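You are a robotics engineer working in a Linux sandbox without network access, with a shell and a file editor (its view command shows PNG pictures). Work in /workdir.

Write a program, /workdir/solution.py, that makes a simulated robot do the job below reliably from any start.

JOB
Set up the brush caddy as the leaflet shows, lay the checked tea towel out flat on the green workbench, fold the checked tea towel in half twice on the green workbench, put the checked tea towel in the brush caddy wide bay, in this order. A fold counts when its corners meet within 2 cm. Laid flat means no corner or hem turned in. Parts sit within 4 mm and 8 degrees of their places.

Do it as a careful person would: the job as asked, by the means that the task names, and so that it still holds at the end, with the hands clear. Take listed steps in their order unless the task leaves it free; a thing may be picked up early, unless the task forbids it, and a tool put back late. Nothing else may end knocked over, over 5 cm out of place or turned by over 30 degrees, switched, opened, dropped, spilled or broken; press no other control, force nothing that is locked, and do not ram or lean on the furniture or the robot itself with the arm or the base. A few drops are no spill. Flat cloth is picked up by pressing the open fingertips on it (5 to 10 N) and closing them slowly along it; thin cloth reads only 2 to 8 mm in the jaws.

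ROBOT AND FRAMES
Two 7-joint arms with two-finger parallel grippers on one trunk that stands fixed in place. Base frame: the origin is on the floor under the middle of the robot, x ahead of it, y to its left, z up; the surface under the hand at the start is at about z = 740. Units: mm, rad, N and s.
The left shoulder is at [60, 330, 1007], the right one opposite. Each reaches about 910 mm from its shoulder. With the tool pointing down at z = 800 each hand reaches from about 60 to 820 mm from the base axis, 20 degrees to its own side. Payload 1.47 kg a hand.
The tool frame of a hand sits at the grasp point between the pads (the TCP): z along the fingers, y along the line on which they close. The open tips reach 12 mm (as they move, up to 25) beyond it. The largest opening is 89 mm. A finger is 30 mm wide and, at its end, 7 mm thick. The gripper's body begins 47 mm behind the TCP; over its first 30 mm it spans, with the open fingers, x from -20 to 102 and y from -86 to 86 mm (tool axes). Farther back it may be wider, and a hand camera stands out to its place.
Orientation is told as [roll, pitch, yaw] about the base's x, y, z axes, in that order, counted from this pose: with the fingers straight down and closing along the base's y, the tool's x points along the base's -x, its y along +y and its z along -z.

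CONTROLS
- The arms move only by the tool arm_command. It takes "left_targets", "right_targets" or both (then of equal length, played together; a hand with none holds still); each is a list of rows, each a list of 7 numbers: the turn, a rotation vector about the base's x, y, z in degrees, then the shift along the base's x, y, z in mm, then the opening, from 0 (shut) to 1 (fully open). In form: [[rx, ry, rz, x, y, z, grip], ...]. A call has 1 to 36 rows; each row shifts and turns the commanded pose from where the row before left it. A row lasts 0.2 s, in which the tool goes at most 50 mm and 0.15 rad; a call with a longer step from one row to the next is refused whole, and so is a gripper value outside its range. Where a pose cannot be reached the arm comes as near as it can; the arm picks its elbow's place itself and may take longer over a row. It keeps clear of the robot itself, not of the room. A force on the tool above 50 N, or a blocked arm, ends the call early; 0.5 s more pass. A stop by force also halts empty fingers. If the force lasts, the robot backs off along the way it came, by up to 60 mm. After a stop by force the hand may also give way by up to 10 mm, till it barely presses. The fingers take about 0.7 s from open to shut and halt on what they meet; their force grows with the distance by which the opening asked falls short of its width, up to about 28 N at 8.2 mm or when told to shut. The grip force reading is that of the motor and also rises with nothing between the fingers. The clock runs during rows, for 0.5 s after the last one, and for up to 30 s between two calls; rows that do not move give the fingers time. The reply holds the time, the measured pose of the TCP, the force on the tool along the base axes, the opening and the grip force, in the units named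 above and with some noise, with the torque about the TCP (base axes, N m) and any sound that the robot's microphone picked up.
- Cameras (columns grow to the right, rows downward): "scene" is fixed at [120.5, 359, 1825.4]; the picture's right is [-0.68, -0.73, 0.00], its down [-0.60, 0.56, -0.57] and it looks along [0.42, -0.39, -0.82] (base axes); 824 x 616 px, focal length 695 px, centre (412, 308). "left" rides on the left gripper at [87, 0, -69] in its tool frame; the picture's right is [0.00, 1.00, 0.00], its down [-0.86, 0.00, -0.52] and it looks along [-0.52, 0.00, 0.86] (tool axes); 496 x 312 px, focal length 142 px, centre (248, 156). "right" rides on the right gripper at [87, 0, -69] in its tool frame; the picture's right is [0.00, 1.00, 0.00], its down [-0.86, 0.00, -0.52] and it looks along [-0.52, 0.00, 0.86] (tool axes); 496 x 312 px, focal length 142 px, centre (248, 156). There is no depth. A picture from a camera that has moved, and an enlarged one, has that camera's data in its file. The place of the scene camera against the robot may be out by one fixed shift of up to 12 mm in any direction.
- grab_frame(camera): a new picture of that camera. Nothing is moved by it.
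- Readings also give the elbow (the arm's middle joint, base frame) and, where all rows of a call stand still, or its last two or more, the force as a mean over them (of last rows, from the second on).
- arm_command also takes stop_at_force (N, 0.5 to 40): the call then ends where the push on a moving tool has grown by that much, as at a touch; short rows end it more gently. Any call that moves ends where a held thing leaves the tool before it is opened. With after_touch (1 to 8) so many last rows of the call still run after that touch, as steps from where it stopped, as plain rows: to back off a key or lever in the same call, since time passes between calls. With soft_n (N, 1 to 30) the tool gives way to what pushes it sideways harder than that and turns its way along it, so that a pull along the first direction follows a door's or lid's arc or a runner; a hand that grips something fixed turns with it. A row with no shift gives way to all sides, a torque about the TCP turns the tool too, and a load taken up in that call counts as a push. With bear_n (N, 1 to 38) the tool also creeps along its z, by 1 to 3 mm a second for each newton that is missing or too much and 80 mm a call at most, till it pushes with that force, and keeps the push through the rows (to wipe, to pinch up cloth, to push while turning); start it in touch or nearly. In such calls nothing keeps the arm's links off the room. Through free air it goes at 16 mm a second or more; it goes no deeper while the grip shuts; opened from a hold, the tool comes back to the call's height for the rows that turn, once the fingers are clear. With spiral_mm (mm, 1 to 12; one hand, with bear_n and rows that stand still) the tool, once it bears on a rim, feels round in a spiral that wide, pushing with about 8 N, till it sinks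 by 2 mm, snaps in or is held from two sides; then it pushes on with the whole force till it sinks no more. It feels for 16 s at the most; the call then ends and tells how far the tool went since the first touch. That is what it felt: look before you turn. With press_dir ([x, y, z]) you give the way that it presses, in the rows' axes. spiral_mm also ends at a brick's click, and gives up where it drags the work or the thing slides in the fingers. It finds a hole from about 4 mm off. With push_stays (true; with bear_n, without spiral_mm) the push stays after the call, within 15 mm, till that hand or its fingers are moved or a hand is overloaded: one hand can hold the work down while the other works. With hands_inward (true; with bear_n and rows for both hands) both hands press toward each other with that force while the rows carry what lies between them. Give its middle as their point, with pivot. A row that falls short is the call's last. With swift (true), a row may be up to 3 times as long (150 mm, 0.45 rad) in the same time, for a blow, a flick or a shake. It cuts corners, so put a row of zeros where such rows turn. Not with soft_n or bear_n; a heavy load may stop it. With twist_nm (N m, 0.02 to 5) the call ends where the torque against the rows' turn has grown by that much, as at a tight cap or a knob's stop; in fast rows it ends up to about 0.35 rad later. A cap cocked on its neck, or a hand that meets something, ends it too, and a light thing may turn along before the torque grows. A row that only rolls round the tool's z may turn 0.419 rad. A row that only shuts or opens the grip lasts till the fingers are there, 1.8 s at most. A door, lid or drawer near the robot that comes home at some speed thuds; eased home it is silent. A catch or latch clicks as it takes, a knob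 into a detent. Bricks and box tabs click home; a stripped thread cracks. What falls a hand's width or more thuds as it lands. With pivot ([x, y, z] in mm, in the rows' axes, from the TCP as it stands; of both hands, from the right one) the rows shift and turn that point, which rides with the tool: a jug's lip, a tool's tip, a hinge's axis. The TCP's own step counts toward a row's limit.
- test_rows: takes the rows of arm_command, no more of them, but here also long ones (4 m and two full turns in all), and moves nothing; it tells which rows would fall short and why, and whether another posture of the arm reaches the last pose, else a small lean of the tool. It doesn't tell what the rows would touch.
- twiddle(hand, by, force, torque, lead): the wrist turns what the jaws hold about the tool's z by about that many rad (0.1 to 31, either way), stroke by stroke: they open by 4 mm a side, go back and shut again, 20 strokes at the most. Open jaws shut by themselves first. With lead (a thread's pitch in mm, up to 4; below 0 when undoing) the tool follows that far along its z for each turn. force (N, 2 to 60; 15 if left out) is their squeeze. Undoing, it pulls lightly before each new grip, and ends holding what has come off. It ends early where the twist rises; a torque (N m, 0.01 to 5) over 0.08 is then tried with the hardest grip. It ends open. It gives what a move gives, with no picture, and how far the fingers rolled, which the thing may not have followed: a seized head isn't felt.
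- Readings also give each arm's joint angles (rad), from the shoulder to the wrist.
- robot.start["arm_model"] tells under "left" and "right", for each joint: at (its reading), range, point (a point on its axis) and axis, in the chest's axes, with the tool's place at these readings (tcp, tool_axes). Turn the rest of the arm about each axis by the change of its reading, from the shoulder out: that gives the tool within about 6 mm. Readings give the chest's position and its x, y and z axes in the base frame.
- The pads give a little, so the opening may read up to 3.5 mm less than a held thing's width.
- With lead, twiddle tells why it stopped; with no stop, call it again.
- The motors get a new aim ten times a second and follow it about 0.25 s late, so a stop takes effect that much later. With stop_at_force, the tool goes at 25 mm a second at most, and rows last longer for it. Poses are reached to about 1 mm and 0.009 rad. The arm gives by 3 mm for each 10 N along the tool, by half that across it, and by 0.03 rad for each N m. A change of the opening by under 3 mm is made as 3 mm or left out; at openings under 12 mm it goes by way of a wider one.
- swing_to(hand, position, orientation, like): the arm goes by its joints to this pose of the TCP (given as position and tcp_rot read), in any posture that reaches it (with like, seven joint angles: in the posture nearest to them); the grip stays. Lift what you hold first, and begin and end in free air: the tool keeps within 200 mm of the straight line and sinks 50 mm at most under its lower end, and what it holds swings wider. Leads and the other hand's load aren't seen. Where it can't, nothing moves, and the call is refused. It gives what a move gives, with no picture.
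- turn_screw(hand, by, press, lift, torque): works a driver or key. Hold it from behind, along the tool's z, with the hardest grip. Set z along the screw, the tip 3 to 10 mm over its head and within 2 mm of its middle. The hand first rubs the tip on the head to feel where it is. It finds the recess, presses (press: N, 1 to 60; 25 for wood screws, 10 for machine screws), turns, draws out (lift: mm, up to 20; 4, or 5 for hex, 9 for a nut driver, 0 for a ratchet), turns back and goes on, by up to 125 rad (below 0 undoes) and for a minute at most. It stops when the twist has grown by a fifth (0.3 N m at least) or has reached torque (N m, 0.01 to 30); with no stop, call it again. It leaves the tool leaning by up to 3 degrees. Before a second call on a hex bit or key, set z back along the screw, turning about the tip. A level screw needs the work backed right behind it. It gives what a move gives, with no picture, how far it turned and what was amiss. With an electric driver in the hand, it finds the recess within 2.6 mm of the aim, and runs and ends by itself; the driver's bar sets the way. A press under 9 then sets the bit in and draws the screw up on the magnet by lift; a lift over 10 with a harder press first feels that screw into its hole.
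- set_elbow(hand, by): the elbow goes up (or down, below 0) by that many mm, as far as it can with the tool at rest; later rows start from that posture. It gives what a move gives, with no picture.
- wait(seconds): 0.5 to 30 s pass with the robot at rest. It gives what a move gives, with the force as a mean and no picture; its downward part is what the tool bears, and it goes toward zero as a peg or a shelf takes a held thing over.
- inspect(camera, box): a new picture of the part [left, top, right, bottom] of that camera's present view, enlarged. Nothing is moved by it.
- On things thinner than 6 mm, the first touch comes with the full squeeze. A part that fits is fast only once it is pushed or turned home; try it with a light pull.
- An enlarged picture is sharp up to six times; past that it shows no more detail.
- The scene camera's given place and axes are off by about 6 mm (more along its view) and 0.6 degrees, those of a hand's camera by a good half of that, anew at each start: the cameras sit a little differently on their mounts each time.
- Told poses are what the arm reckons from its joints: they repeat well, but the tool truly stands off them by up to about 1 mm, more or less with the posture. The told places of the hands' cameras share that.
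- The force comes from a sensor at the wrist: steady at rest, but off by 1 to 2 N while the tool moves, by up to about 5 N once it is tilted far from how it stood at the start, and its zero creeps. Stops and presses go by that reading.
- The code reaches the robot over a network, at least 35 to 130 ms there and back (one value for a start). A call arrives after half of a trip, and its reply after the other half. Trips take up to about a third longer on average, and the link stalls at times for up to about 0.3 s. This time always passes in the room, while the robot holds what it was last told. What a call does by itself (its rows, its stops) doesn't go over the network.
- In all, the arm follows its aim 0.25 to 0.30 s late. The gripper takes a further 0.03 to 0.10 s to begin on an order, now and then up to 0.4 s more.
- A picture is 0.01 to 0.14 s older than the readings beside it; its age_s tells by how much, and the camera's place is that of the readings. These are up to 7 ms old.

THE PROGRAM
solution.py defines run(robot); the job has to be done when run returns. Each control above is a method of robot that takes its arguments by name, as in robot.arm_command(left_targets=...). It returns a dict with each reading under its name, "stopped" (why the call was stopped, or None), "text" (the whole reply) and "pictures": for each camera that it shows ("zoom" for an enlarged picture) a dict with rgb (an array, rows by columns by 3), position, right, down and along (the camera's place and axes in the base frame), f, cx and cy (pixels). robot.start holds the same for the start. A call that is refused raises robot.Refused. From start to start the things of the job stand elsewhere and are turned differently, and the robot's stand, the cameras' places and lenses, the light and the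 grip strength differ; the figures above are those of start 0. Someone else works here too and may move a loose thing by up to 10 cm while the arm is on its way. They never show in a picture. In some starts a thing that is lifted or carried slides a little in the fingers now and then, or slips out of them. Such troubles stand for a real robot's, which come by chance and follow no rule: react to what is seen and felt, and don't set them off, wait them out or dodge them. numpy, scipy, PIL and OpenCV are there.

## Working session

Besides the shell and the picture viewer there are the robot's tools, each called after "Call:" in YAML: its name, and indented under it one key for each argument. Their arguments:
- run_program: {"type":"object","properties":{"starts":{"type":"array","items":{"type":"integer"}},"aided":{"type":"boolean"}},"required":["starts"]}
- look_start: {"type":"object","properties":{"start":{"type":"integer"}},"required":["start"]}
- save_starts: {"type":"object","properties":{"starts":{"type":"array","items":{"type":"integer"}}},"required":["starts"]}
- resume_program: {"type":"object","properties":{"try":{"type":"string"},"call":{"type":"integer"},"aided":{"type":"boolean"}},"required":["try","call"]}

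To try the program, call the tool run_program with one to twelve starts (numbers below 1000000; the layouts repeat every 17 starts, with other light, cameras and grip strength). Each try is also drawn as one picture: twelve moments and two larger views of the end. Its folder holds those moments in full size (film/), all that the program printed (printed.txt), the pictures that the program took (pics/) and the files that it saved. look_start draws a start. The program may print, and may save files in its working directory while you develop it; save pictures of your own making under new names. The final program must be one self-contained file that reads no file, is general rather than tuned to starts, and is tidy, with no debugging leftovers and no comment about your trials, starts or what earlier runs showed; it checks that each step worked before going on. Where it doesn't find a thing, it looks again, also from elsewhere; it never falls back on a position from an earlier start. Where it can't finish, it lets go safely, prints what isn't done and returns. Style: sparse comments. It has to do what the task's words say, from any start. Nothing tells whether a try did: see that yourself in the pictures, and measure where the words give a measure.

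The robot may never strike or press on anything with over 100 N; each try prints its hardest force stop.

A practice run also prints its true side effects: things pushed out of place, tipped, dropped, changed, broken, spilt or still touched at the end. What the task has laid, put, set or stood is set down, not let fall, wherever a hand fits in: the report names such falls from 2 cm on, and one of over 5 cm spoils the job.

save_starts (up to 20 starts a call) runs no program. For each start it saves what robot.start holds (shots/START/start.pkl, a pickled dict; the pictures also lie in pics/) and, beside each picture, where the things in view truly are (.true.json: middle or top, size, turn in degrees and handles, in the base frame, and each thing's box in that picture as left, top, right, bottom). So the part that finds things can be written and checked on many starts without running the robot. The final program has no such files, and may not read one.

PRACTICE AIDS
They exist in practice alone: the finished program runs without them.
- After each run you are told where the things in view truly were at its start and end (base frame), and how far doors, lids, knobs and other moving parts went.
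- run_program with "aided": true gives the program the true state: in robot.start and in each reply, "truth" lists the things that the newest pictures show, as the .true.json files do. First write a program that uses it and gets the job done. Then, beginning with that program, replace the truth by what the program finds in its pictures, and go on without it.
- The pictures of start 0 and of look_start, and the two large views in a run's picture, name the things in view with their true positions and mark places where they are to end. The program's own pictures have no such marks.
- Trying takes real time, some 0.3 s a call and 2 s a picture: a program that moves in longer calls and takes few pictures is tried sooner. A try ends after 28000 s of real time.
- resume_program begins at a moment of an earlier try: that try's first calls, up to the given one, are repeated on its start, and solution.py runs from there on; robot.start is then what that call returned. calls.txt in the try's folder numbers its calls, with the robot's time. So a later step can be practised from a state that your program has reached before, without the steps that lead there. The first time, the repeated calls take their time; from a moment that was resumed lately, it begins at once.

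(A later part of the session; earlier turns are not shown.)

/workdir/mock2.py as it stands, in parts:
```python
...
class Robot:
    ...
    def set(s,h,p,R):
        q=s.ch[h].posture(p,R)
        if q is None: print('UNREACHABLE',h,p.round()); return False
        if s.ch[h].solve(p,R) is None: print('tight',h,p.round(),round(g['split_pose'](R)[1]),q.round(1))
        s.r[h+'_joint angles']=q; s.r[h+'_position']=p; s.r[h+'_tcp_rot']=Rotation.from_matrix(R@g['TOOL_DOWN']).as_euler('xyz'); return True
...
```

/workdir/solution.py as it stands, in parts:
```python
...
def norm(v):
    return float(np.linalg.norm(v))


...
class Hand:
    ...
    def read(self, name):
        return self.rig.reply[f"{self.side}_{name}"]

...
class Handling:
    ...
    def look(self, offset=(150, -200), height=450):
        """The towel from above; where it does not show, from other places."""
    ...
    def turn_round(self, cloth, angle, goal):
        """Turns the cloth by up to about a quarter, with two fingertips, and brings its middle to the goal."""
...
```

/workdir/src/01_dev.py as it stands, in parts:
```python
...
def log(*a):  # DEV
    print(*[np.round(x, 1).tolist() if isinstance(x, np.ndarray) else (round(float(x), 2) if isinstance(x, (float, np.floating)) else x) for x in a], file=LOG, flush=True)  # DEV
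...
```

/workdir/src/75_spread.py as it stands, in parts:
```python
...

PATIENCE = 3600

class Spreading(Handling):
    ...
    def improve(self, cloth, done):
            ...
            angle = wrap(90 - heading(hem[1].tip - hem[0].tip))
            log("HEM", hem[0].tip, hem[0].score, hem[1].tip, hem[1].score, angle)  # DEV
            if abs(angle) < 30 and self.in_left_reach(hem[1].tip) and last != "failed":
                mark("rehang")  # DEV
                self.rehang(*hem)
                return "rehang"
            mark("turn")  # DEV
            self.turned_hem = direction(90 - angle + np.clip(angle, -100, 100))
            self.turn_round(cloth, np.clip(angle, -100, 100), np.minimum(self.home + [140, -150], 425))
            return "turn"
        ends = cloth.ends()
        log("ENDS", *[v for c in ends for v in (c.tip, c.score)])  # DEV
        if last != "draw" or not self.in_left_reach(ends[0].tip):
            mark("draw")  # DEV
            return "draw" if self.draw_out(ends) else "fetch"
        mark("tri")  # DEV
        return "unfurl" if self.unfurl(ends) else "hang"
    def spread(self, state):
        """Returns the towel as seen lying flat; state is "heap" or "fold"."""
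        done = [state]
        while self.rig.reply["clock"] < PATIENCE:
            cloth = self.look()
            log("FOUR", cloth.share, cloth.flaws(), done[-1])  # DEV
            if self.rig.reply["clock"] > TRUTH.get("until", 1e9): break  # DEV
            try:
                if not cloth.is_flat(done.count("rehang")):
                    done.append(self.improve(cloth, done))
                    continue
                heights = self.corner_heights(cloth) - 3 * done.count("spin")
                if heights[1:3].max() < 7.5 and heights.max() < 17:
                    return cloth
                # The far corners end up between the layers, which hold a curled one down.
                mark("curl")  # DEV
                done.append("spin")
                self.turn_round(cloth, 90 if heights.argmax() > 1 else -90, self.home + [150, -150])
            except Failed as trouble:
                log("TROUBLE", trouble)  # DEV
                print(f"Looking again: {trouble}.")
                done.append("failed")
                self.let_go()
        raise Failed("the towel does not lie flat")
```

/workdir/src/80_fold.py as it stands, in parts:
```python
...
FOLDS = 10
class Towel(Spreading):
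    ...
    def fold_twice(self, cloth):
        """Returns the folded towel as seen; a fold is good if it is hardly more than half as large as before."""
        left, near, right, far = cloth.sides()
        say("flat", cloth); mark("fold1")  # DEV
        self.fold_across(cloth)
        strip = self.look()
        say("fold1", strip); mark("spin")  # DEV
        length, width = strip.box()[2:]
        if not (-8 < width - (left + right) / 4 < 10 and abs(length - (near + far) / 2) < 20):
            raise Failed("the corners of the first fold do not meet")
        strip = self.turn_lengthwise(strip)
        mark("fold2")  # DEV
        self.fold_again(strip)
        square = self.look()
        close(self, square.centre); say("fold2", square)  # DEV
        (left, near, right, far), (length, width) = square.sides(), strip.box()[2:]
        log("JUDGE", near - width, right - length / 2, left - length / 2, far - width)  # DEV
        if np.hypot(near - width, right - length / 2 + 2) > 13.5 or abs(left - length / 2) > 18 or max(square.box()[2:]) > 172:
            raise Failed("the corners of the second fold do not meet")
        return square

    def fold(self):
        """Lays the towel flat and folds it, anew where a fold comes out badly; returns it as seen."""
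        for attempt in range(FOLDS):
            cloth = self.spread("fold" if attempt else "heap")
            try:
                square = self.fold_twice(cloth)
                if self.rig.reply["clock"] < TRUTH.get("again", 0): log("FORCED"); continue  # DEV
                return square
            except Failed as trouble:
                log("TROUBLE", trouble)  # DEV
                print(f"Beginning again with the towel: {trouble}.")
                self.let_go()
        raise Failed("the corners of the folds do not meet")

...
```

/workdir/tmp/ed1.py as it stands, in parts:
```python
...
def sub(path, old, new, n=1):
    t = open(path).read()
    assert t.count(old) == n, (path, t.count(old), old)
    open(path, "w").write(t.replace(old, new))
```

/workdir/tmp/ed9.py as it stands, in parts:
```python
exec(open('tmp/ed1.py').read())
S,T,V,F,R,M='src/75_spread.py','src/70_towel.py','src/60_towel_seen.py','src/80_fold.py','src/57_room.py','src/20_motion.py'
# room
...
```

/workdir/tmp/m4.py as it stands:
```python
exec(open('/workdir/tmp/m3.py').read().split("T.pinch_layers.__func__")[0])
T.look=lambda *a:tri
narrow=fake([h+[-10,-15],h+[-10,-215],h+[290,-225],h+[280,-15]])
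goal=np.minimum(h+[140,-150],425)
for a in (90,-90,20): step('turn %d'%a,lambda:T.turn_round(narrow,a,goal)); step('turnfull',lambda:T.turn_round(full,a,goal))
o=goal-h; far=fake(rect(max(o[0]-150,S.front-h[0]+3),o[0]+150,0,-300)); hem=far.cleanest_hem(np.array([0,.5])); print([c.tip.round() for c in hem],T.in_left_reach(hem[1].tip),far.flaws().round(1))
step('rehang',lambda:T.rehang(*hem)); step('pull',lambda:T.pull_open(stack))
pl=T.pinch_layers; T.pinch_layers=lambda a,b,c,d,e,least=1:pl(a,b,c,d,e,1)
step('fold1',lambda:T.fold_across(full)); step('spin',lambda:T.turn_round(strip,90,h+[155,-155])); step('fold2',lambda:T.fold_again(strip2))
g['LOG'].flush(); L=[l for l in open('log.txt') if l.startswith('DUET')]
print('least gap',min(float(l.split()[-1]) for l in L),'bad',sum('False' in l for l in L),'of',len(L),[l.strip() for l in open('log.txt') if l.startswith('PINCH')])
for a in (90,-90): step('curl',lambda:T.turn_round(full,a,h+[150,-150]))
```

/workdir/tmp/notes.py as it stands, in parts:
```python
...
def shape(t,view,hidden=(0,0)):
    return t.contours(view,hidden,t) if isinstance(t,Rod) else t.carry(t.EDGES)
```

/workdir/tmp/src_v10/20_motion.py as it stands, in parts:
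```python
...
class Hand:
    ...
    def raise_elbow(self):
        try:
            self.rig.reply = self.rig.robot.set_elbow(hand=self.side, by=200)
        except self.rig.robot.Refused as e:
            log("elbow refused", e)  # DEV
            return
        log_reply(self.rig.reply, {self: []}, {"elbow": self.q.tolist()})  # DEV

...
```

```bash
cd /workdir && grep -n "class Caddy" -A28 src/35_things.py; python3 - <<'E'
import glob,cv2,numpy as np
ims=[]
for s in (104,106,110,118):
    f=sorted(glob.glob(f'runs/102_start{s}/top*.png'))[-1]; im=cv2.imread(f); print(f,im.shape)
    ims.append(cv2.resize(im[:420,:420],(480,480)) if im.shape[0]>=420 else cv2.resize(im,(480,480)))
cv2.imwrite('tmp/m.png',np.hstack(ims))
E
for s in 104 106 110 118; do grep -E '^(TOWEL|SPY|SCOOP|BAY)' runs/102_start$s/log.txt | tail -5 | cut -c1-200; done; ls runs/102_start110/film
```

```text
225:class Caddy(Flat):
226-    """Its x runs from the wide bay to the row of holes; ROW goes from the blue tube to the red one."""
227-    ROW = (-60, 0, 60)
228-    BAY, SLOT, PEGS, HOLES = -55.0, 46.0, 76.0, 125.0
229-    FLOOR, PEG_TOP, RIM = 8.0, 22.0, 30.0
230-    HOLE_RIMS = joined(*[ring(np.array([125.0, v, 28.0]), 13.9, 24, -1) for v in ROW])
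231-    PEG_RIMS = joined(*[ring(np.array([76.0, v, 22.0]), 9.5, 16, 1) for v in ROW])
232-    EDGES = joined(HOLE_RIMS, PEG_RIMS, rectangle((104, 150), (-95, 95), 28, 6, 1), rectangle((-155, 155), (-100, 100), 29, 8),
233-                   *[rectangle(46 + a * np.array([4.4, 7.7]), b * np.array([81.4, 95.6]), 41, 4, 1)
234-                     for a in (-1, 1) for b in (-1, 1)])
235-    SOLID = ((0, 0, 155, 100, 8), (0, 98, 155, 2, 31), (0, -98, 155, 2, 31), (153, 0, 2, 100, 31), (-153, 0, 2, 100, 31),
236-             (125, 0, 26, 96, 28), (76, 0, 11, 72, 22), (46, 89, 8, 7, 42), (46, -89, 8, 7, 42))
237-    SAMPLES = (("brown", grid([-135, -80, -25, 30], [-80, 0, 80], 8)),
238-               ("wood", grid([-148, -50, 50, 148], [-93, 93], 28)),
239-               ("pale", grid([109, 143], [-85, -30, 30, 85], 28)),
240-               ("not wood", np.vstack([grid([-140, -50, 50, 140], [-110, 110], 28), grid([-165, 165], [-80, 0, 80], 28)])))
241-    YAWS = range(0, 360, 4)
242-
243-
244-class Board(Flat):
245-    EDGES = outline([(150, -62.5, 6), (150, 62.5, 6), (-150, 62.5, 6), (-150, -62.5, 6), (150, -62.5, 6)], 8)
246-    SOLID = ((0, 0, 150, 63, 6), (-75, 14, 74, 17, 36), (-75, -40, 60, 10, 16), (52, 48, 97, 10, 16))
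247-    SAMPLES = (("wood", grid(np.linspace(-143, 143, 9), -56, 6)), ("wood", grid([-143, 143], [-40, -20], 6)),
248-               ("not bench", grid([-140, -100, -50, -10], 14, 36)), ("bench", grid(np.linspace(-140, 140, 9), -69, 6)),
249-               ("bench", grid([-157, 157], [-55, -35, -15], 6)))
250-    YAWS = range(-130, -49, 2)
251-
252-
253-class Leaflet(Flat):
runs/102_start104/top34.png (382, 600, 3)
runs/102_start106/top34.png (381, 600, 3)
runs/102_start110/top30.png (378, 600, 3)
runs/102_start118/top21.png (387, 600, 3)
TOWEL [[284, -471, 741], [276, -466, 743], [271, -466, 744], [281, -466, 752]] 0.24 763.0 [10.0, 5.0, 13.0, 12.0]
SCOOP 9.7 [366.4, -398.1, 767.5]
SPY over bay 213 [[220, -88, 771], [206, -79, 771], [197, -83, 773], [190, -82, 790]] 0.08 [17, 24, 36, 10, 25, 18] 53.6 9.4
TOWEL [[245, -84, 749], [244, -86, 750], [242, -86, 754], [257, -90, 760]] 0.21 787.0 [2.0, 4.0, 17.0, 17.0]
BAY [-82.0, -87.7] [76.0, 67.6] 0.22
TOWEL [[301, -468, 750], [314, -473, 749], [317, -476, 741], [307, -471, 746]] 0.26 760.0 [14.0, 9.0, 12.0, 8.0]
SCOOP 10.5 [402.6, -396.9, 768.6]
SPY over bay 205 [[249, -52, 761], [251, -57, 777], [296, -55, 770], [260, -67, 766]] 0.09 [17, 48, 19, 46, 17, 38] 24.0 7.3
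TOWEL [[294, -51, 762], [307, -57, 759], [304, -67, 749], [300, -64, 758]] 0.24 786.0 [15.0, 14.0, 10.0, 15.0]
BAY [-82.9, -95.9] [74.1, 65.8] 0.24
TOWEL [[314, -474, 742], [307, -470, 742], [302, -472, 743], [316, -477, 745]] 0.27 759.0 [8.0, 5.0, 15.0, 5.0]
SCOOP 14.5 [403.0, -402.1, 768.0]
SPY over bay 196 [[270, -82, 746], [269, -80, 749], [257, -88, 750], [255, -74, 778]] 0.08 [4, 15, 36, 14, 33, 31] 53.6 4.8
TOWEL [[291, -70, 752], [291, -83, 749], [293, -93, 749], [305, -79, 759]] 0.24 790.0 [13.0, 10.0, 21.0, 18.0]
BAY [-94.6, -96.5] [73.6, 65.6] 0.25
TOWEL [[297, -467, 750], [317, -469, 766], [310, -475, 741], [304, -472, 742]] 0.25 766.0 [26.0, 27.0, 7.0, 12.0]
SCOOP 7.7 [394.2, -403.5, 767.8]
SPY over bay 156 [[217, -124, 774], [206, -121, 791], [233, -136, 775], [223, -129, 775]] 0.08 [20, 20, 8, 35, 25, 12] 53.6 6.8
TOWEL [[264, -123, 762], [280, -121, 769], [265, -130, 749], [266, -130, 755]] 0.22 787.0 [18.0, 27.0, 6.0, 10.0]
BAY [-91.1, -78.9] [71.8, 73.0] 0.22
00_0s.png
01_53s.png
02_107s.png
03_169s.png
04_268s.png
05_415s.png
06_609s.png
07_754s.png
08_938s.png
09_1159s.png
10_1432s.png
11_1679s.png
```

View /workdir/tmp/m.png

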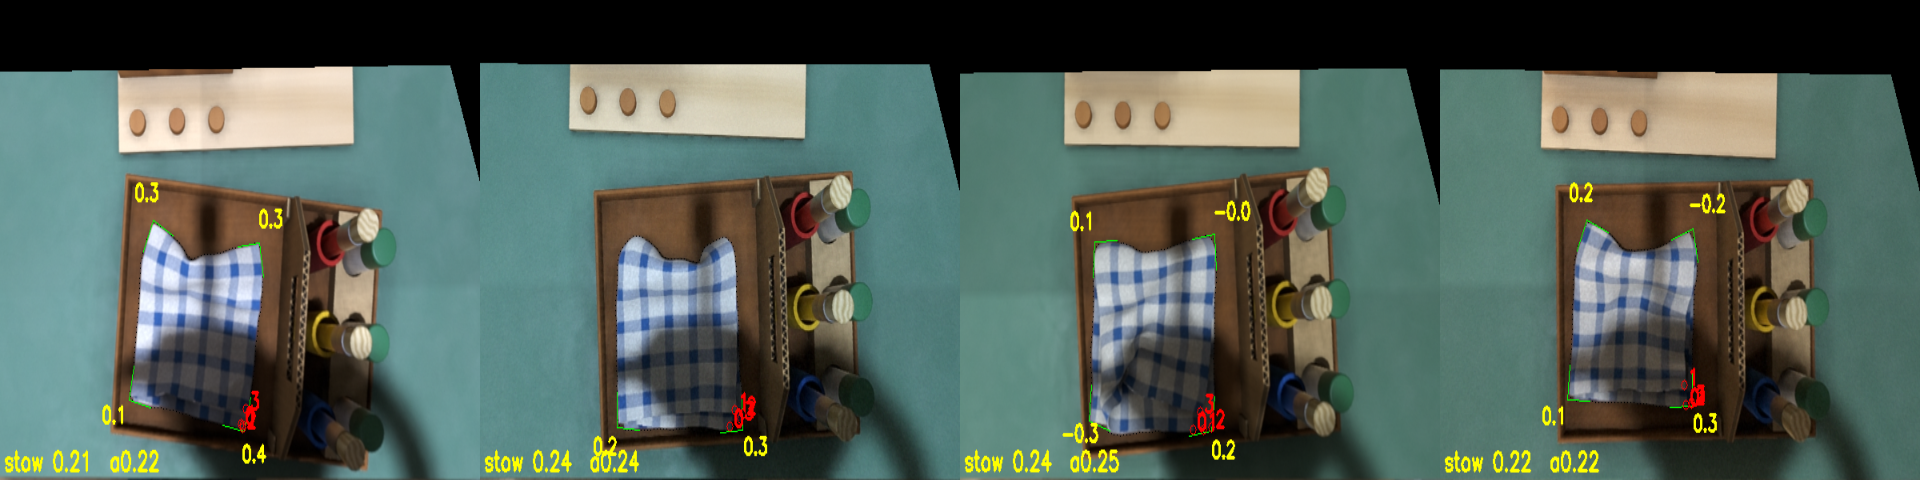

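```bash
cd /workdir && cp -r src tmp/src_v11 && python3 - <<'E'
exec(open('tmp/ed1.py').read())
sub('src/75_spread.py','''self.turn_round(cloth, 90 if heights.argmax() > 1 else -90, self.home + [150, -150])''','''self.turn_round(self.look(), 90 if heights.argmax() > 1 else -90, self.home + [150, -150])''')
sub('src/75_spread.py','''            self.turn_round(cloth, np.clip(angle, -100, 100), np.minimum(self.home + [140, -150], 425))''','''            goal = np.minimum(self.home + [140, 30 - norm(hem[1].tip - hem[0].tip) / 2], 425)
            self.turn_round(cloth, np.clip(angle, -100, 100), goal)''')
sub('src/75_spread.py','PATIENCE = 3600','PATIENCE = 5000')
sub('src/80_fold.py','> 13.5 or abs(left - length / 2) > 18','> 14 or abs(left - length / 2) > 12')
sub('src/80_fold.py','''        for attempt in range(FOLDS):
            cloth = self.spread("fold" if attempt else "heap")''','''        for n in range(FOLDS):
            cloth = self.spread("fold" if n else "heap")''')
E
python3 build.py && sed -i 's/^goal=np.minimum(h+\[140,-150\],425)/goal=np.minimum(h+[140,-115],425)/' tmp/m4.py && for n in 81 85 87; do python3 mock2.py $n tmp/m4.py 2>&1 | grep -v '^tight' | tr '\n' ';' | cut -c1-900; echo; done
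python3 build.py --final && cp solution.py tmp/final_check.py && cat > tmp/lint.py <<'E'
import ast,builtins,re,sys
src=open('solution.py').read(); t=ast.parse(src)
defined=set(dir(builtins)); used=set(); attrs=set(); defs=[]
for n in ast.walk(t):
    if isinstance(n,(ast.FunctionDef,ast.ClassDef)): defined.add(n.name); defs.append(n.name)
    elif isinstance(n,ast.arg): defined.add(n.arg)
    elif isinstance(n,ast.Name): (used if isinstance(n.ctx,ast.Load) else defined).add(n.id)
    elif isinstance(n,ast.alias): defined.add((n.asname or n.name).split('.')[0]); defs.append((n.asname or n.name).split('.')[0])
    elif isinstance(n,ast.ExceptHandler) and n.name:
        defined.add(n.name)
        if not any(isinstance(m,ast.Name) and m.id==n.name for m in ast.walk(n)): print('unused except name',n.lineno)
    elif isinstance(n,ast.Attribute) and isinstance(n.ctx,ast.Load): attrs.add(n.attr)
print('undefined',used-defined); print('unused defs',[d for d in defs if d not in used|attrs and not d.startswith('__')])
for f in ast.walk(t):
    if isinstance(f,ast.FunctionDef):
        st={m.id for m in ast.walk(f) if isinstance(m,ast.Name) and isinstance(m.ctx,ast.Store)}|{a.arg for a in f.args.args}; ld={m.id for m in ast.walk(f) if isinstance(m,ast.Name) and isinstance(m.ctx,ast.Load)}
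        u=st-ld-{'_','self','cls'}
        if u: print('unused in',f.name,u)
        un=ld-st-{a.arg for m in ast.walk(f) if isinstance(m,(ast.Lambda,ast.FunctionDef)) for a in m.args.args+m.args.kwonlyargs+[x for x in (m.args.vararg,m.args.kwarg) if x]}-{m.name for m in ast.walk(f) if isinstance(m,(ast.FunctionDef,ast.ExceptHandler))}
        top={x.name for x in t.body if isinstance(x,(ast.FunctionDef,ast.ClassDef))}|{m.id for x in t.body if isinstance(x,ast.Assign) for m in ast.walk(x) if isinstance(m,ast.Name)}|{(a.asname or a.name).split('.')[0] for x in t.body if isinstance(x,(ast.Import,ast.ImportFrom)) for a in x.names}
        un-=top|set(dir(builtins))
        if un: print('free in',f.name,un)
top=[m.id for x in t.body for y in ([x] if isinstance(x,ast.Assign) else [z for z in x.body if isinstance(z,ast.Assign)] if isinstance(x,ast.ClassDef) else []) for g in y.targets for m in ast.walk(g) if isinstance(m,ast.Name)]
print('unused consts',[c for c in top if c not in used|attrs])
stored={n.attr for n in ast.walk(t) if isinstance(n,ast.Attribute) and isinstance(n.ctx,ast.Store)}
print('unused attrs',stored-attrs)
print(len(src.splitlines()),'lines, longest',max(map(len,src.splitlines())))
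E
python3 tmp/lint.py; grep -nE '#' solution.py | cut -c1-170; grep -nE 'open\(|truth|TRUTH|import ' solution.py
```

```text
2615 lines
start 81 front 300 home [ 325. -245.] back 734;turn 90 ok 23s;turnfull ok 20s;turn -90 ok 17s;turnfull ok 20s;turn 20 ok 18s;turnfull ok 18s;[array([ 575., -545.]), array([ 575., -245.])] True [0.2 0.2 0.2 0.2];rehang ok 44s;pull ok 19s;fold1 ok 38s;spin ok 20s;fold2 ok 37s;least gap 26.12 bad 0 of 42 ['PINCH right [553.0, -521.0, 742.5] 89.98 0.0 2.0 0.1', 'PINCH left [553.0, -285.6, 744.5] 90.01 24.0 2.0 0.1', 'PINCH right [383.0, -456.0, 742.5] 90.0 0.0 2.0 0.1', 'PINCH right [477.5, -529.0, 752.5] -90.0 0.0 2.0 0.1', 'PINCH left [477.5, -273.5, 752.6] 90.0 6.0 2.0 0.1', 'PINCH left [480.0, -349.0, 759.6] 90.0 30.0 2.0 0.1', 'PINCH right [480.0, -449.2, 756.9] 90.0 10.0 2.0 0.1'];curl ok 21s;curl ok 18s;

start 85 front 252 home [ 285. -245.] back 678;turn 90 ok 24s;turnfull ok 20s;turn -90 ok 18s;turnfull ok 20s;turn 20 ok 19s;turnfull ok 18s;[array([ 575., -545.]), array([ 575., -245.])] True [0.2 0.2 0.2 0.2];rehang ok 44s;pull ok 19s;fold1 ok 38s;spin ok 20s;fold2 ok 37s;least gap 26.12 bad 0 of 43 ['PINCH right [553.0, -521.0, 742.5] 89.98 0.0 2.0 0.1', 'PINCH left [553.0, -285.6, 744.5] 90.01 24.0 2.0 0.1', 'PINCH right [343.0, -456.0, 742.5] 90.0 0.0 2.0 0.1', 'PINCH right [437.5, -529.0, 752.5] -90.0 0.0 2.0 0.1', 'PINCH left [437.5, -261.0, 752.5] 90.0 0.0 2.0 0.1', 'PINCH left [440.0, -349.0, 759.6] 90.0 30.0 2.0 0.1', 'PINCH right [440.0, -449.2, 756.9] 90.0 10.0 2.0 0.1'];curl ok 21s;curl ok 18s;

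start 87 front 204 home [ 262. -245.] back 622;turn 90 ok 24s;turnfull ok 20s;turn -90 ok 18s;turnfull ok 20s;turn 20 ok 19s;turnfull ok 18s;[array([ 552., -545.]), array([ 552., -245.])] True [0.2 0.2 0.2 0.2];rehang ok 44s;pull ok 19s;fold1 ok 38s;spin ok 20s;fold2 ok 37s;least gap 26.12 bad 0 of 44 ['PINCH right [530.0, -521.0, 742.5] 89.98 0.0 2.0 0.2', 'PINCH left [530.0, -283.3, 743.7] 90.01 18.0 2.0 0.0', 'PINCH right [320.0, -445.3, 742.8] 90.0 9.0 2.0 0.2', 'PINCH right [414.5, -529.0, 752.5] -90.0 0.0 2.0 0.2', 'PINCH left [414.5, -261.0, 752.5] 90.0 0.0 2.0 0.0', 'PINCH left [417.0, -349.0, 759.6] 90.0 30.0 2.0 0.0', 'PINCH right [417.0, -449.2, 756.9] 90.0 10.0 2.0 0.2'];curl ok 21s;curl ok 18s;

2449 lines
unused except name 429
unused except name 445
undefined set()
unused defs []
free in misses {'found', 'views', 'contours'}
unused in likeness {'half'}
unused in contours {'view'}
free in contours {'rims', 'lens'}
free in misses {'marks', 'guess', 'spread', 'views', 'contours'}
unused in find {'share'}
free in cost {'hand'}
unused in make {'v', 'u'}
free in rod {'self', 'u'}
free in contours {'self', 'hidden', 'rod'}
unused in contours {'view'}
free in contours {'self'}
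free in moved {'pads', 'closing'}
unused in wanted {'v', 'name', 'u'}
free in wanted {'self'}
free in over {'hand', 'R', 'bay', 'away'}
unused consts []
unused attrs set()
2449 lines, longest 144
77:# ---------------------------------------------------------------- pictures
220:# ---------------------------------------------------------------- kinematics
282:# ---------------------------------------------------------------- motion
515:# ---------------------------------------------------------------- colours and searching
613:# ---------------------------------------------------------------- the things
917:# ---------------------------------------------------------------- taking pictures
987:# ---------------------------------------------------------------- the scene
1112:# ---------------------------------------------------------------- planning grasps
1245:# ---------------------------------------------------------------- setting up the caddy
1248:# The leaflet's steps: a part, the place of its foot in the caddy and how deep it goes in.
1548:# ---------------------------------------------------------------- making room
1553:    # Where each is gripped, the tool's yaw against its own and the width between the fingers.
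1624:# ---------------------------------------------------------------- seeing the towel
1855:# ---------------------------------------------------------------- handling cloth
1889:        # Where the near left corner of the open towel belongs.
2091:# ---------------------------------------------------------------- laying the towel flat
2266:                # The far corners end up between the layers, which hold a curled one down.
2276:# ---------------------------------------------------------------- folding and stowing
2402:# ---------------------------------------------------------------- the job
2:import contextlib
3:import copy
4:import itertools
6:import cv2
7:import numpy as np
8:from scipy import ndimage
9:from scipy.optimize import least_squares
10:from scipy.spatial.transform import Rotation
11:from scipy.special import expit
2121:    def pull_open(self, cloth):
2230:            self.pull_open(cloth)
```

```bash
cd /workdir && python3 - <<'E'
exec(open('tmp/ed1.py').read())
sub('src/20_motion.py','''        except self.rig.robot.Refused as e:
            log("elbow refused", e)  # DEV
''','''        except self.rig.robot.Refused:
''')
sub('src/20_motion.py','''        except self.rig.robot.Refused as e:
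            log("swing refused", e)  # DEV
''','''        except self.rig.robot.Refused:
''')
E
grep -hn '# DEV' src/*.py | grep -vE '^[0-9]+:\s*(log|mark|say|spy|note_\w+|log_reply)\(' | cut -c1-200; cat build.py; sed -n 1,88p src/01_dev.py | cut -c1-220
```

```text
1:import time, pickle, json  # DEV
2:T0 = time.time()  # DEV
3:LOG = open("log.txt", "a")  # DEV
4:TRUTH = {}  # DEV
5:COUNT = [0]  # DEV
6:def log(*a):  # DEV
7:    print(*[np.round(x, 1).tolist() if isinstance(x, np.ndarray) else (round(float(x), 2) if isinstance(x, (float, np.floating)) else x) for x in a], file=LOG, flush=True)  # DEV
8:def log_reply(r, rows, options):  # DEV
9:    extra = [l for l in r["text"].split("\n") if not l.startswith(("left_", "right_", "chest", "clock", "head")) and "joints allow" not in l]  # DEV
10:    for h in rows:  # DEV
11:        s = h.side  # DEV
13:def note_truth(reply, data, camera, rig):  # DEV
14:    COUNT[0] += 1  # DEV
15:    if "truth" in reply:  # DEV
16:        TRUTH["all"] = reply["truth"]  # DEV
17:        for t in reply["truth"]: TRUTH[t["name"]] = t  # DEV
18:    with open("views.pkl", "ab") as f:  # DEV
19:        pickle.dump(dict(n=COUNT[0], camera=camera, data={k: v for k, v in data.items() if k != "rgb"}, truth=reply.get("truth"), clock=rig.reply["clock"], tag=TRUTH.get("tag"), mount=rig.hands[cam
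20:def true_towel():  # DEV
21:    t = TRUTH.get("checked tea towel")  # DEV
22:    if t is None: return None, 0  # DEV
23:    C = np.array(t["own_corners"])  # DEV
25:    return C, t["lies_open"]  # DEV
26:def draw_cloth(cl, C=None, label="", marks=()):  # DEV
27:    im = np.uint8(cl.plan.rgb[..., ::-1]).copy(); px = lambda xy: tuple(int(round(a)) for a in (cl.plan.origin - xy[:2])[::-1])  # DEV
28:    if cl.found:  # DEV
29:        for p in cl.outline[::4]: cv2.circle(im, px(p), 0, (0, 0, 0), 1)  # DEV
30:        for c in cl.corners:  # DEV
31:            for h in c.hems: cv2.line(im, px(c.tip), px(c.tip + h * 28), (0, 255, 0) if c.score > -0.3 else (0, 128, 255), 1)  # DEV
32:            cv2.putText(im, "%.1f" % c.score, px(c.tip - c.inward * 22 + [-5, 15]), 0, 0.6, (0, 255, 255), 2)  # DEV
33:    if C is not None:  # DEV
34:        for k, c in enumerate(C): cv2.circle(im, px(c), 4, (0, 0, 255), 1); cv2.putText(im, str(k), px(c + [0, -5, 0]), 0, 0.6, (0, 0, 255), 2)  # DEV
35:    for m in marks: cv2.drawMarker(im, px(m), (255, 0, 255), 0, 14, 2)  # DEV
36:    cv2.putText(im, label, (5, im.shape[0] - 8), 0, 0.7, (0, 255, 255), 2)  # DEV
37:    return im  # DEV
38:SHOTS = [0]  # DEV
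39:def note_cloth(cl, label=""):  # DEV
40:    C, o = true_towel(); SHOTS[0] += 1  # DEV
41:    cv2.imwrite("plan%02d.png" % SHOTS[0], np.uint8(cl.plan.rgb[..., ::-1])); json.dump(dict(origin=cl.plan.origin.tolist(), truth=TRUTH.get("checked tea towel"), label=TRUTH.get("label", "")), ope
42:    cv2.imwrite("top%02d.png" % SHOTS[0], draw_cloth(cl, C, "%s %.2f %s" % (TRUTH.get("label", ""), o, label + (" a%.2f" % cl.share if cl.found else ""))))  # DEV
43:def true_miss(thing):  # DEV
44:    same = [t for t in TRUTH.get("all") or [] if t["name"].replace(" stencil", "").replace("caddy handle", "handle") == thing.name]  # DEV
45:    c = thing.centre + (45 * UP if thing.name == "handle" else 0)  # DEV
46:    if not same: return "?"  # DEV
47:    t = min(same, key=lambda t: norm(c - t["centre"]))  # DEV
48:    return "miss %s tilt %s yaw %s" % (np.round(c - t["centre"], 1).tolist(), t.get("tilt"), t.get("yaw"))  # DEV
49:def note(**k):  # DEV
50:    with open("notes.pkl", "ab") as f: pickle.dump(dict(n=COUNT[0], **{a: (b.__dict__ if hasattr(b, "__dict__") else b) for a, b in k.items()}), f)  # DEV
51:def which():  # DEV
52:    import os  # DEV
53:    return int(os.getcwd().split("start")[-1])  # DEV
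54:def save_state(scene, room):  # DEV
55:    d = dict(lens={s: h.lens.__dict__ for s, h in scene.rig.hands.items()}, front=scene.front, left_edge=scene.left_edge, moved=room.moved, things={n: getattr(scene, n) and getattr(scene, n).__dict
56:    pickle.dump(d, open("/workdir/tmp/state_%d.pkl" % which(), "wb")); log("SAVED at clock", scene.rig.reply["clock"])  # DEV
57:def load_state(robot):  # DEV
58:    d = pickle.load(open("/workdir/tmp/state_%d.pkl" % which(), "rb")); rig = Rig(robot); scene = Scene(rig); room = Room(scene)  # DEV
59:    for s, h in rig.hands.items(): h.lens.__dict__.update(d["lens"][s])  # DEV
60:    scene.front, scene.left_edge, room.moved, scene.calibrated, scene.surveys = d["front"], d["left_edge"], d["moved"], set(rig.hands.values()), 1  # DEV
61:    for n, kind in (("caddy", Caddy), ("board", Board), ("leaflet", Leaflet)):  # DEV
62:        t = d["things"][n]; setattr(scene, n, t and kind(*t["xy"], t["yaw"], t["rise"]))  # DEV
63:    return rig, scene, room  # DEV
64:def mark(name):  # DEV
66:def spy(T, label, p=None, half=150):  # DEV
67:    if "scene" not in TRUTH: TRUTH["scene"] = T.rig.picture("scene")  # DEV
68:    u = np.clip(TRUTH["scene"].project(np.array(T.right.p + [0, 60, -100] if p is None else p, float)), [half, half * .75], [824 - half, 616 - half * .75]); T.rig.picture("scene", [u[0] - half, u[1
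69:    t = TRUTH.get("checked tea towel")  # DEV
70:    if t is None: return  # DEV
71:    C = np.array(t["own_corners"]); log("SPY", label, COUNT[0], C.astype(int).tolist(), t["lies_open"], np.linalg.norm(C[:, None] - C, axis=-1)[np.triu_indices(4, 1)].round().astype(int).tolist(), 
72:def guard(fn):  # DEV
73:    def run(robot):  # DEV
74:        try: fn(robot)  # DEV
75:        except Exception as e:  # DEV
76:            import traceback  # DEV
77:            print("FAILED", repr(e)); log("FAILED", repr(e)); log(traceback.format_exc())  # DEV
78:    return run  # DEV
79:def close(T, xy, h=230):  # DEV
80:    if "checked tea towel" not in TRUTH: return  # DEV
81:    hand = T.right; T.rise(hand, 150); eye = at(xy, BENCH + h); hand.travel(*hand.leaning(*eye_at(eye, tool(180, -13)), eye)); TRUTH["tag"] = "close"  # DEV
82:    zoom(hand, at(xy, BENCH) + grid([-90, 90], [-100, 100], 0), 5); TRUTH["tag"] = ""; true_towel()  # DEV
83:def say(label, cl):  # DEV
84:    t = TRUTH.get("checked tea towel"); seen = (np.array(cl.box()[2:]).round(), cl.sides().round()) if cl.found else ()  # DEV
85:    if t is None: return log("SAY", label, *seen)  # DEV
86:    C = np.array(t["own_corners"]); D = np.linalg.norm(C[:, None] - C, axis=-1)[np.triu_indices(4, 1)]  # DEV
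88:UNTIL, AGAIN = 1050, 560  # DEV
10:        self.grip = 0.0 if self.read("grip_force") > 15 else self.grip  # DEV
31:        TRUTH["tag"] = "wide"  # DEV
36:        TRUTH["tag"] = ""  # DEV
62:        TRUTH["tag"] = "pick"  # DEV
69:        note(kind="pick", part=part, seen=seen)  # DEV
146:            TRUTH["tag"] = "put"  # DEV
151:            note(kind="put", caddy=caddy, before=scene.caddy, nominal=now)  # DEV
229:        note(kind="check", seat=seat, seen=seen)  # DEV
238:        TRUTH["tag"] = "over"  # DEV
291:                TRUTH["tag"] = "check"  # DEV
182:            if self.rig.reply["clock"] > TRUTH.get("until", 1e9): break  # DEV
62:        close(self, square.centre); say("fold2", square)  # DEV
75:                if self.rig.reply["clock"] < TRUTH.get("again", 0): log("FORCED"); continue  # DEV
137:        if cloth.found: log("BAY", local[cloth.mask].min(0), local[cloth.mask].max(0), cloth.share)  # DEV
10:        save_state(scene, room); TRUTH.update(until=towel.rig.reply["clock"] + UNTIL, again=towel.rig.reply["clock"] + AGAIN)  # DEV
39:@guard  # DEV
import sys,glob
dev='--final' not in sys.argv
extra=[a for a in sys.argv[1:] if not a.startswith('--')]
text=''.join(open(f).read() for f in sorted(glob.glob('/workdir/src/*.py'))+extra)
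if not dev: text=''.join(l for l in text.splitlines(True) if not l.rstrip().endswith('# DEV'))
compile(text,'solution.py','exec')
open('/workdir/solution.py','w').write(text.rstrip()+'\n')
print(len(text.splitlines()),'lines')
import time, pickle, json  # DEV
T0 = time.time()  # DEV
LOG = open("log.txt", "a")  # DEV
TRUTH = {}  # DEV
COUNT = [0]  # DEV
def log(*a):  # DEV
    print(*[np.round(x, 1).tolist() if isinstance(x, np.ndarray) else (round(float(x), 2) if isinstance(x, (float, np.floating)) else x) for x in a], file=LOG, flush=True)  # DEV
def log_reply(r, rows, options):  # DEV
    extra = [l for l in r["text"].split("\n") if not l.startswith(("left_", "right_", "chest", "clock", "head")) and "joints allow" not in l]  # DEV
    for h in rows:  # DEV
        s = h.side  # DEV
        log("   .", r["clock"], "rt%d" % (time.time() - T0), s[0], len(rows[h]), r[s + "_position"], "y%.0f l%.0f j3 %.1f" % (split_pose(h.R)[1], np.degrees(norm(split_pose(h.R)[0])), h.q[2]), "F", r[s + "_wrist_force"],
def note_truth(reply, data, camera, rig):  # DEV
    COUNT[0] += 1  # DEV
    if "truth" in reply:  # DEV
        TRUTH["all"] = reply["truth"]  # DEV
        for t in reply["truth"]: TRUTH[t["name"]] = t  # DEV
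    with open("views.pkl", "ab") as f:  # DEV
        pickle.dump(dict(n=COUNT[0], camera=camera, data={k: v for k, v in data.items() if k != "rgb"}, truth=reply.get("truth"), clock=rig.reply["clock"], tag=TRUTH.get("tag"), mount=rig.hands[camera].lens.error.copy() 
def true_towel():  # DEV
    t = TRUTH.get("checked tea towel")  # DEV
    if t is None: return None, 0  # DEV
    C = np.array(t["own_corners"])  # DEV
    log("TOWEL", C.astype(int).tolist(), t["lies_open"], t["top_z"], np.linalg.norm(C - np.roll(C, -1, 0), axis=1).round())  # DEV
    return C, t["lies_open"]  # DEV
def draw_cloth(cl, C=None, label="", marks=()):  # DEV
    im = np.uint8(cl.plan.rgb[..., ::-1]).copy(); px = lambda xy: tuple(int(round(a)) for a in (cl.plan.origin - xy[:2])[::-1])  # DEV
    if cl.found:  # DEV
        for p in cl.outline[::4]: cv2.circle(im, px(p), 0, (0, 0, 0), 1)  # DEV
        for c in cl.corners:  # DEV
            for h in c.hems: cv2.line(im, px(c.tip), px(c.tip + h * 28), (0, 255, 0) if c.score > -0.3 else (0, 128, 255), 1)  # DEV
            cv2.putText(im, "%.1f" % c.score, px(c.tip - c.inward * 22 + [-5, 15]), 0, 0.6, (0, 255, 255), 2)  # DEV
    if C is not None:  # DEV
        for k, c in enumerate(C): cv2.circle(im, px(c), 4, (0, 0, 255), 1); cv2.putText(im, str(k), px(c + [0, -5, 0]), 0, 0.6, (0, 0, 255), 2)  # DEV
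    for m in marks: cv2.drawMarker(im, px(m), (255, 0, 255), 0, 14, 2)  # DEV
    cv2.putText(im, label, (5, im.shape[0] - 8), 0, 0.7, (0, 255, 255), 2)  # DEV
    return im  # DEV
SHOTS = [0]  # DEV
def note_cloth(cl, label=""):  # DEV
    C, o = true_towel(); SHOTS[0] += 1  # DEV
    cv2.imwrite("plan%02d.png" % SHOTS[0], np.uint8(cl.plan.rgb[..., ::-1])); json.dump(dict(origin=cl.plan.origin.tolist(), truth=TRUTH.get("checked tea towel"), label=TRUTH.get("label", "")), open("plan%02d.json" % SHO
    cv2.imwrite("top%02d.png" % SHOTS[0], draw_cloth(cl, C, "%s %.2f %s" % (TRUTH.get("label", ""), o, label + (" a%.2f" % cl.share if cl.found else ""))))  # DEV
def true_miss(thing):  # DEV
    same = [t for t in TRUTH.get("all") or [] if t["name"].replace(" stencil", "").replace("caddy handle", "handle") == thing.name]  # DEV
    c = thing.centre + (45 * UP if thing.name == "handle" else 0)  # DEV
    if not same: return "?"  # DEV
    t = min(same, key=lambda t: norm(c - t["centre"]))  # DEV
    return "miss %s tilt %s yaw %s" % (np.round(c - t["centre"], 1).tolist(), t.get("tilt"), t.get("yaw"))  # DEV
def note(**k):  # DEV
    with open("notes.pkl", "ab") as f: pickle.dump(dict(n=COUNT[0], **{a: (b.__dict__ if hasattr(b, "__dict__") else b) for a, b in k.items()}), f)  # DEV
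def which():  # DEV
    import os  # DEV
    return int(os.getcwd().split("start")[-1])  # DEV
def save_state(scene, room):  # DEV
    d = dict(lens={s: h.lens.__dict__ for s, h in scene.rig.hands.items()}, front=scene.front, left_edge=scene.left_edge, moved=room.moved, things={n: getattr(scene, n) and getattr(scene, n).__dict__ for n in ("caddy", "
    pickle.dump(d, open("/workdir/tmp/state_%d.pkl" % which(), "wb")); log("SAVED at clock", scene.rig.reply["clock"])  # DEV
def load_state(robot):  # DEV
    d = pickle.load(open("/workdir/tmp/state_%d.pkl" % which(), "rb")); rig = Rig(robot); scene = Scene(rig); room = Room(scene)  # DEV
    for s, h in rig.hands.items(): h.lens.__dict__.update(d["lens"][s])  # DEV
    scene.front, scene.left_edge, room.moved, scene.calibrated, scene.surveys = d["front"], d["left_edge"], d["moved"], set(rig.hands.values()), 1  # DEV
    for n, kind in (("caddy", Caddy), ("board", Board), ("leaflet", Leaflet)):  # DEV
        t = d["things"][n]; setattr(scene, n, t and kind(*t["xy"], t["yaw"], t["rise"]))  # DEV
    return rig, scene, room  # DEV
def mark(name):  # DEV
    log("MARK", name); TRUTH["label"] = name  # DEV
def spy(T, label, p=None, half=150):  # DEV
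    if "scene" not in TRUTH: TRUTH["scene"] = T.rig.picture("scene")  # DEV
    u = np.clip(TRUTH["scene"].project(np.array(T.right.p + [0, 60, -100] if p is None else p, float)), [half, half * .75], [824 - half, 616 - half * .75]); T.rig.picture("scene", [u[0] - half, u[1] - half * .75, u[0] + 
    t = TRUTH.get("checked tea towel")  # DEV
    if t is None: return  # DEV
    C = np.array(t["own_corners"]); log("SPY", label, COUNT[0], C.astype(int).tolist(), t["lies_open"], np.linalg.norm(C[:, None] - C, axis=-1)[np.triu_indices(4, 1)].round().astype(int).tolist(), T.left.opening, T.right
def guard(fn):  # DEV
    def run(robot):  # DEV
        try: fn(robot)  # DEV
        except Exception as e:  # DEV
            import traceback  # DEV
            print("FAILED", repr(e)); log("FAILED", repr(e)); log(traceback.format_exc())  # DEV
    return run  # DEV
def close(T, xy, h=230):  # DEV
    if "checked tea towel" not in TRUTH: return  # DEV
    hand = T.right; T.rise(hand, 150); eye = at(xy, BENCH + h); hand.travel(*hand.leaning(*eye_at(eye, tool(180, -13)), eye)); TRUTH["tag"] = "close"  # DEV
    zoom(hand, at(xy, BENCH) + grid([-90, 90], [-100, 100], 0), 5); TRUTH["tag"] = ""; true_towel()  # DEV
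def say(label, cl):  # DEV
    t = TRUTH.get("checked tea towel"); seen = (np.array(cl.box()[2:]).round(), cl.sides().round()) if cl.found else ()  # DEV
    if t is None: return log("SAY", label, *seen)  # DEV
    C = np.array(t["own_corners"]); D = np.linalg.norm(C[:, None] - C, axis=-1)[np.triu_indices(4, 1)]  # DEV
    log("SAY", label, *seen, t["lies_open"], D.round().astype(int).tolist(), (C[:, 2] - 740).round().astype(int).tolist())  # DEV
UNTIL, AGAIN = 1050, 560  # DEV
```

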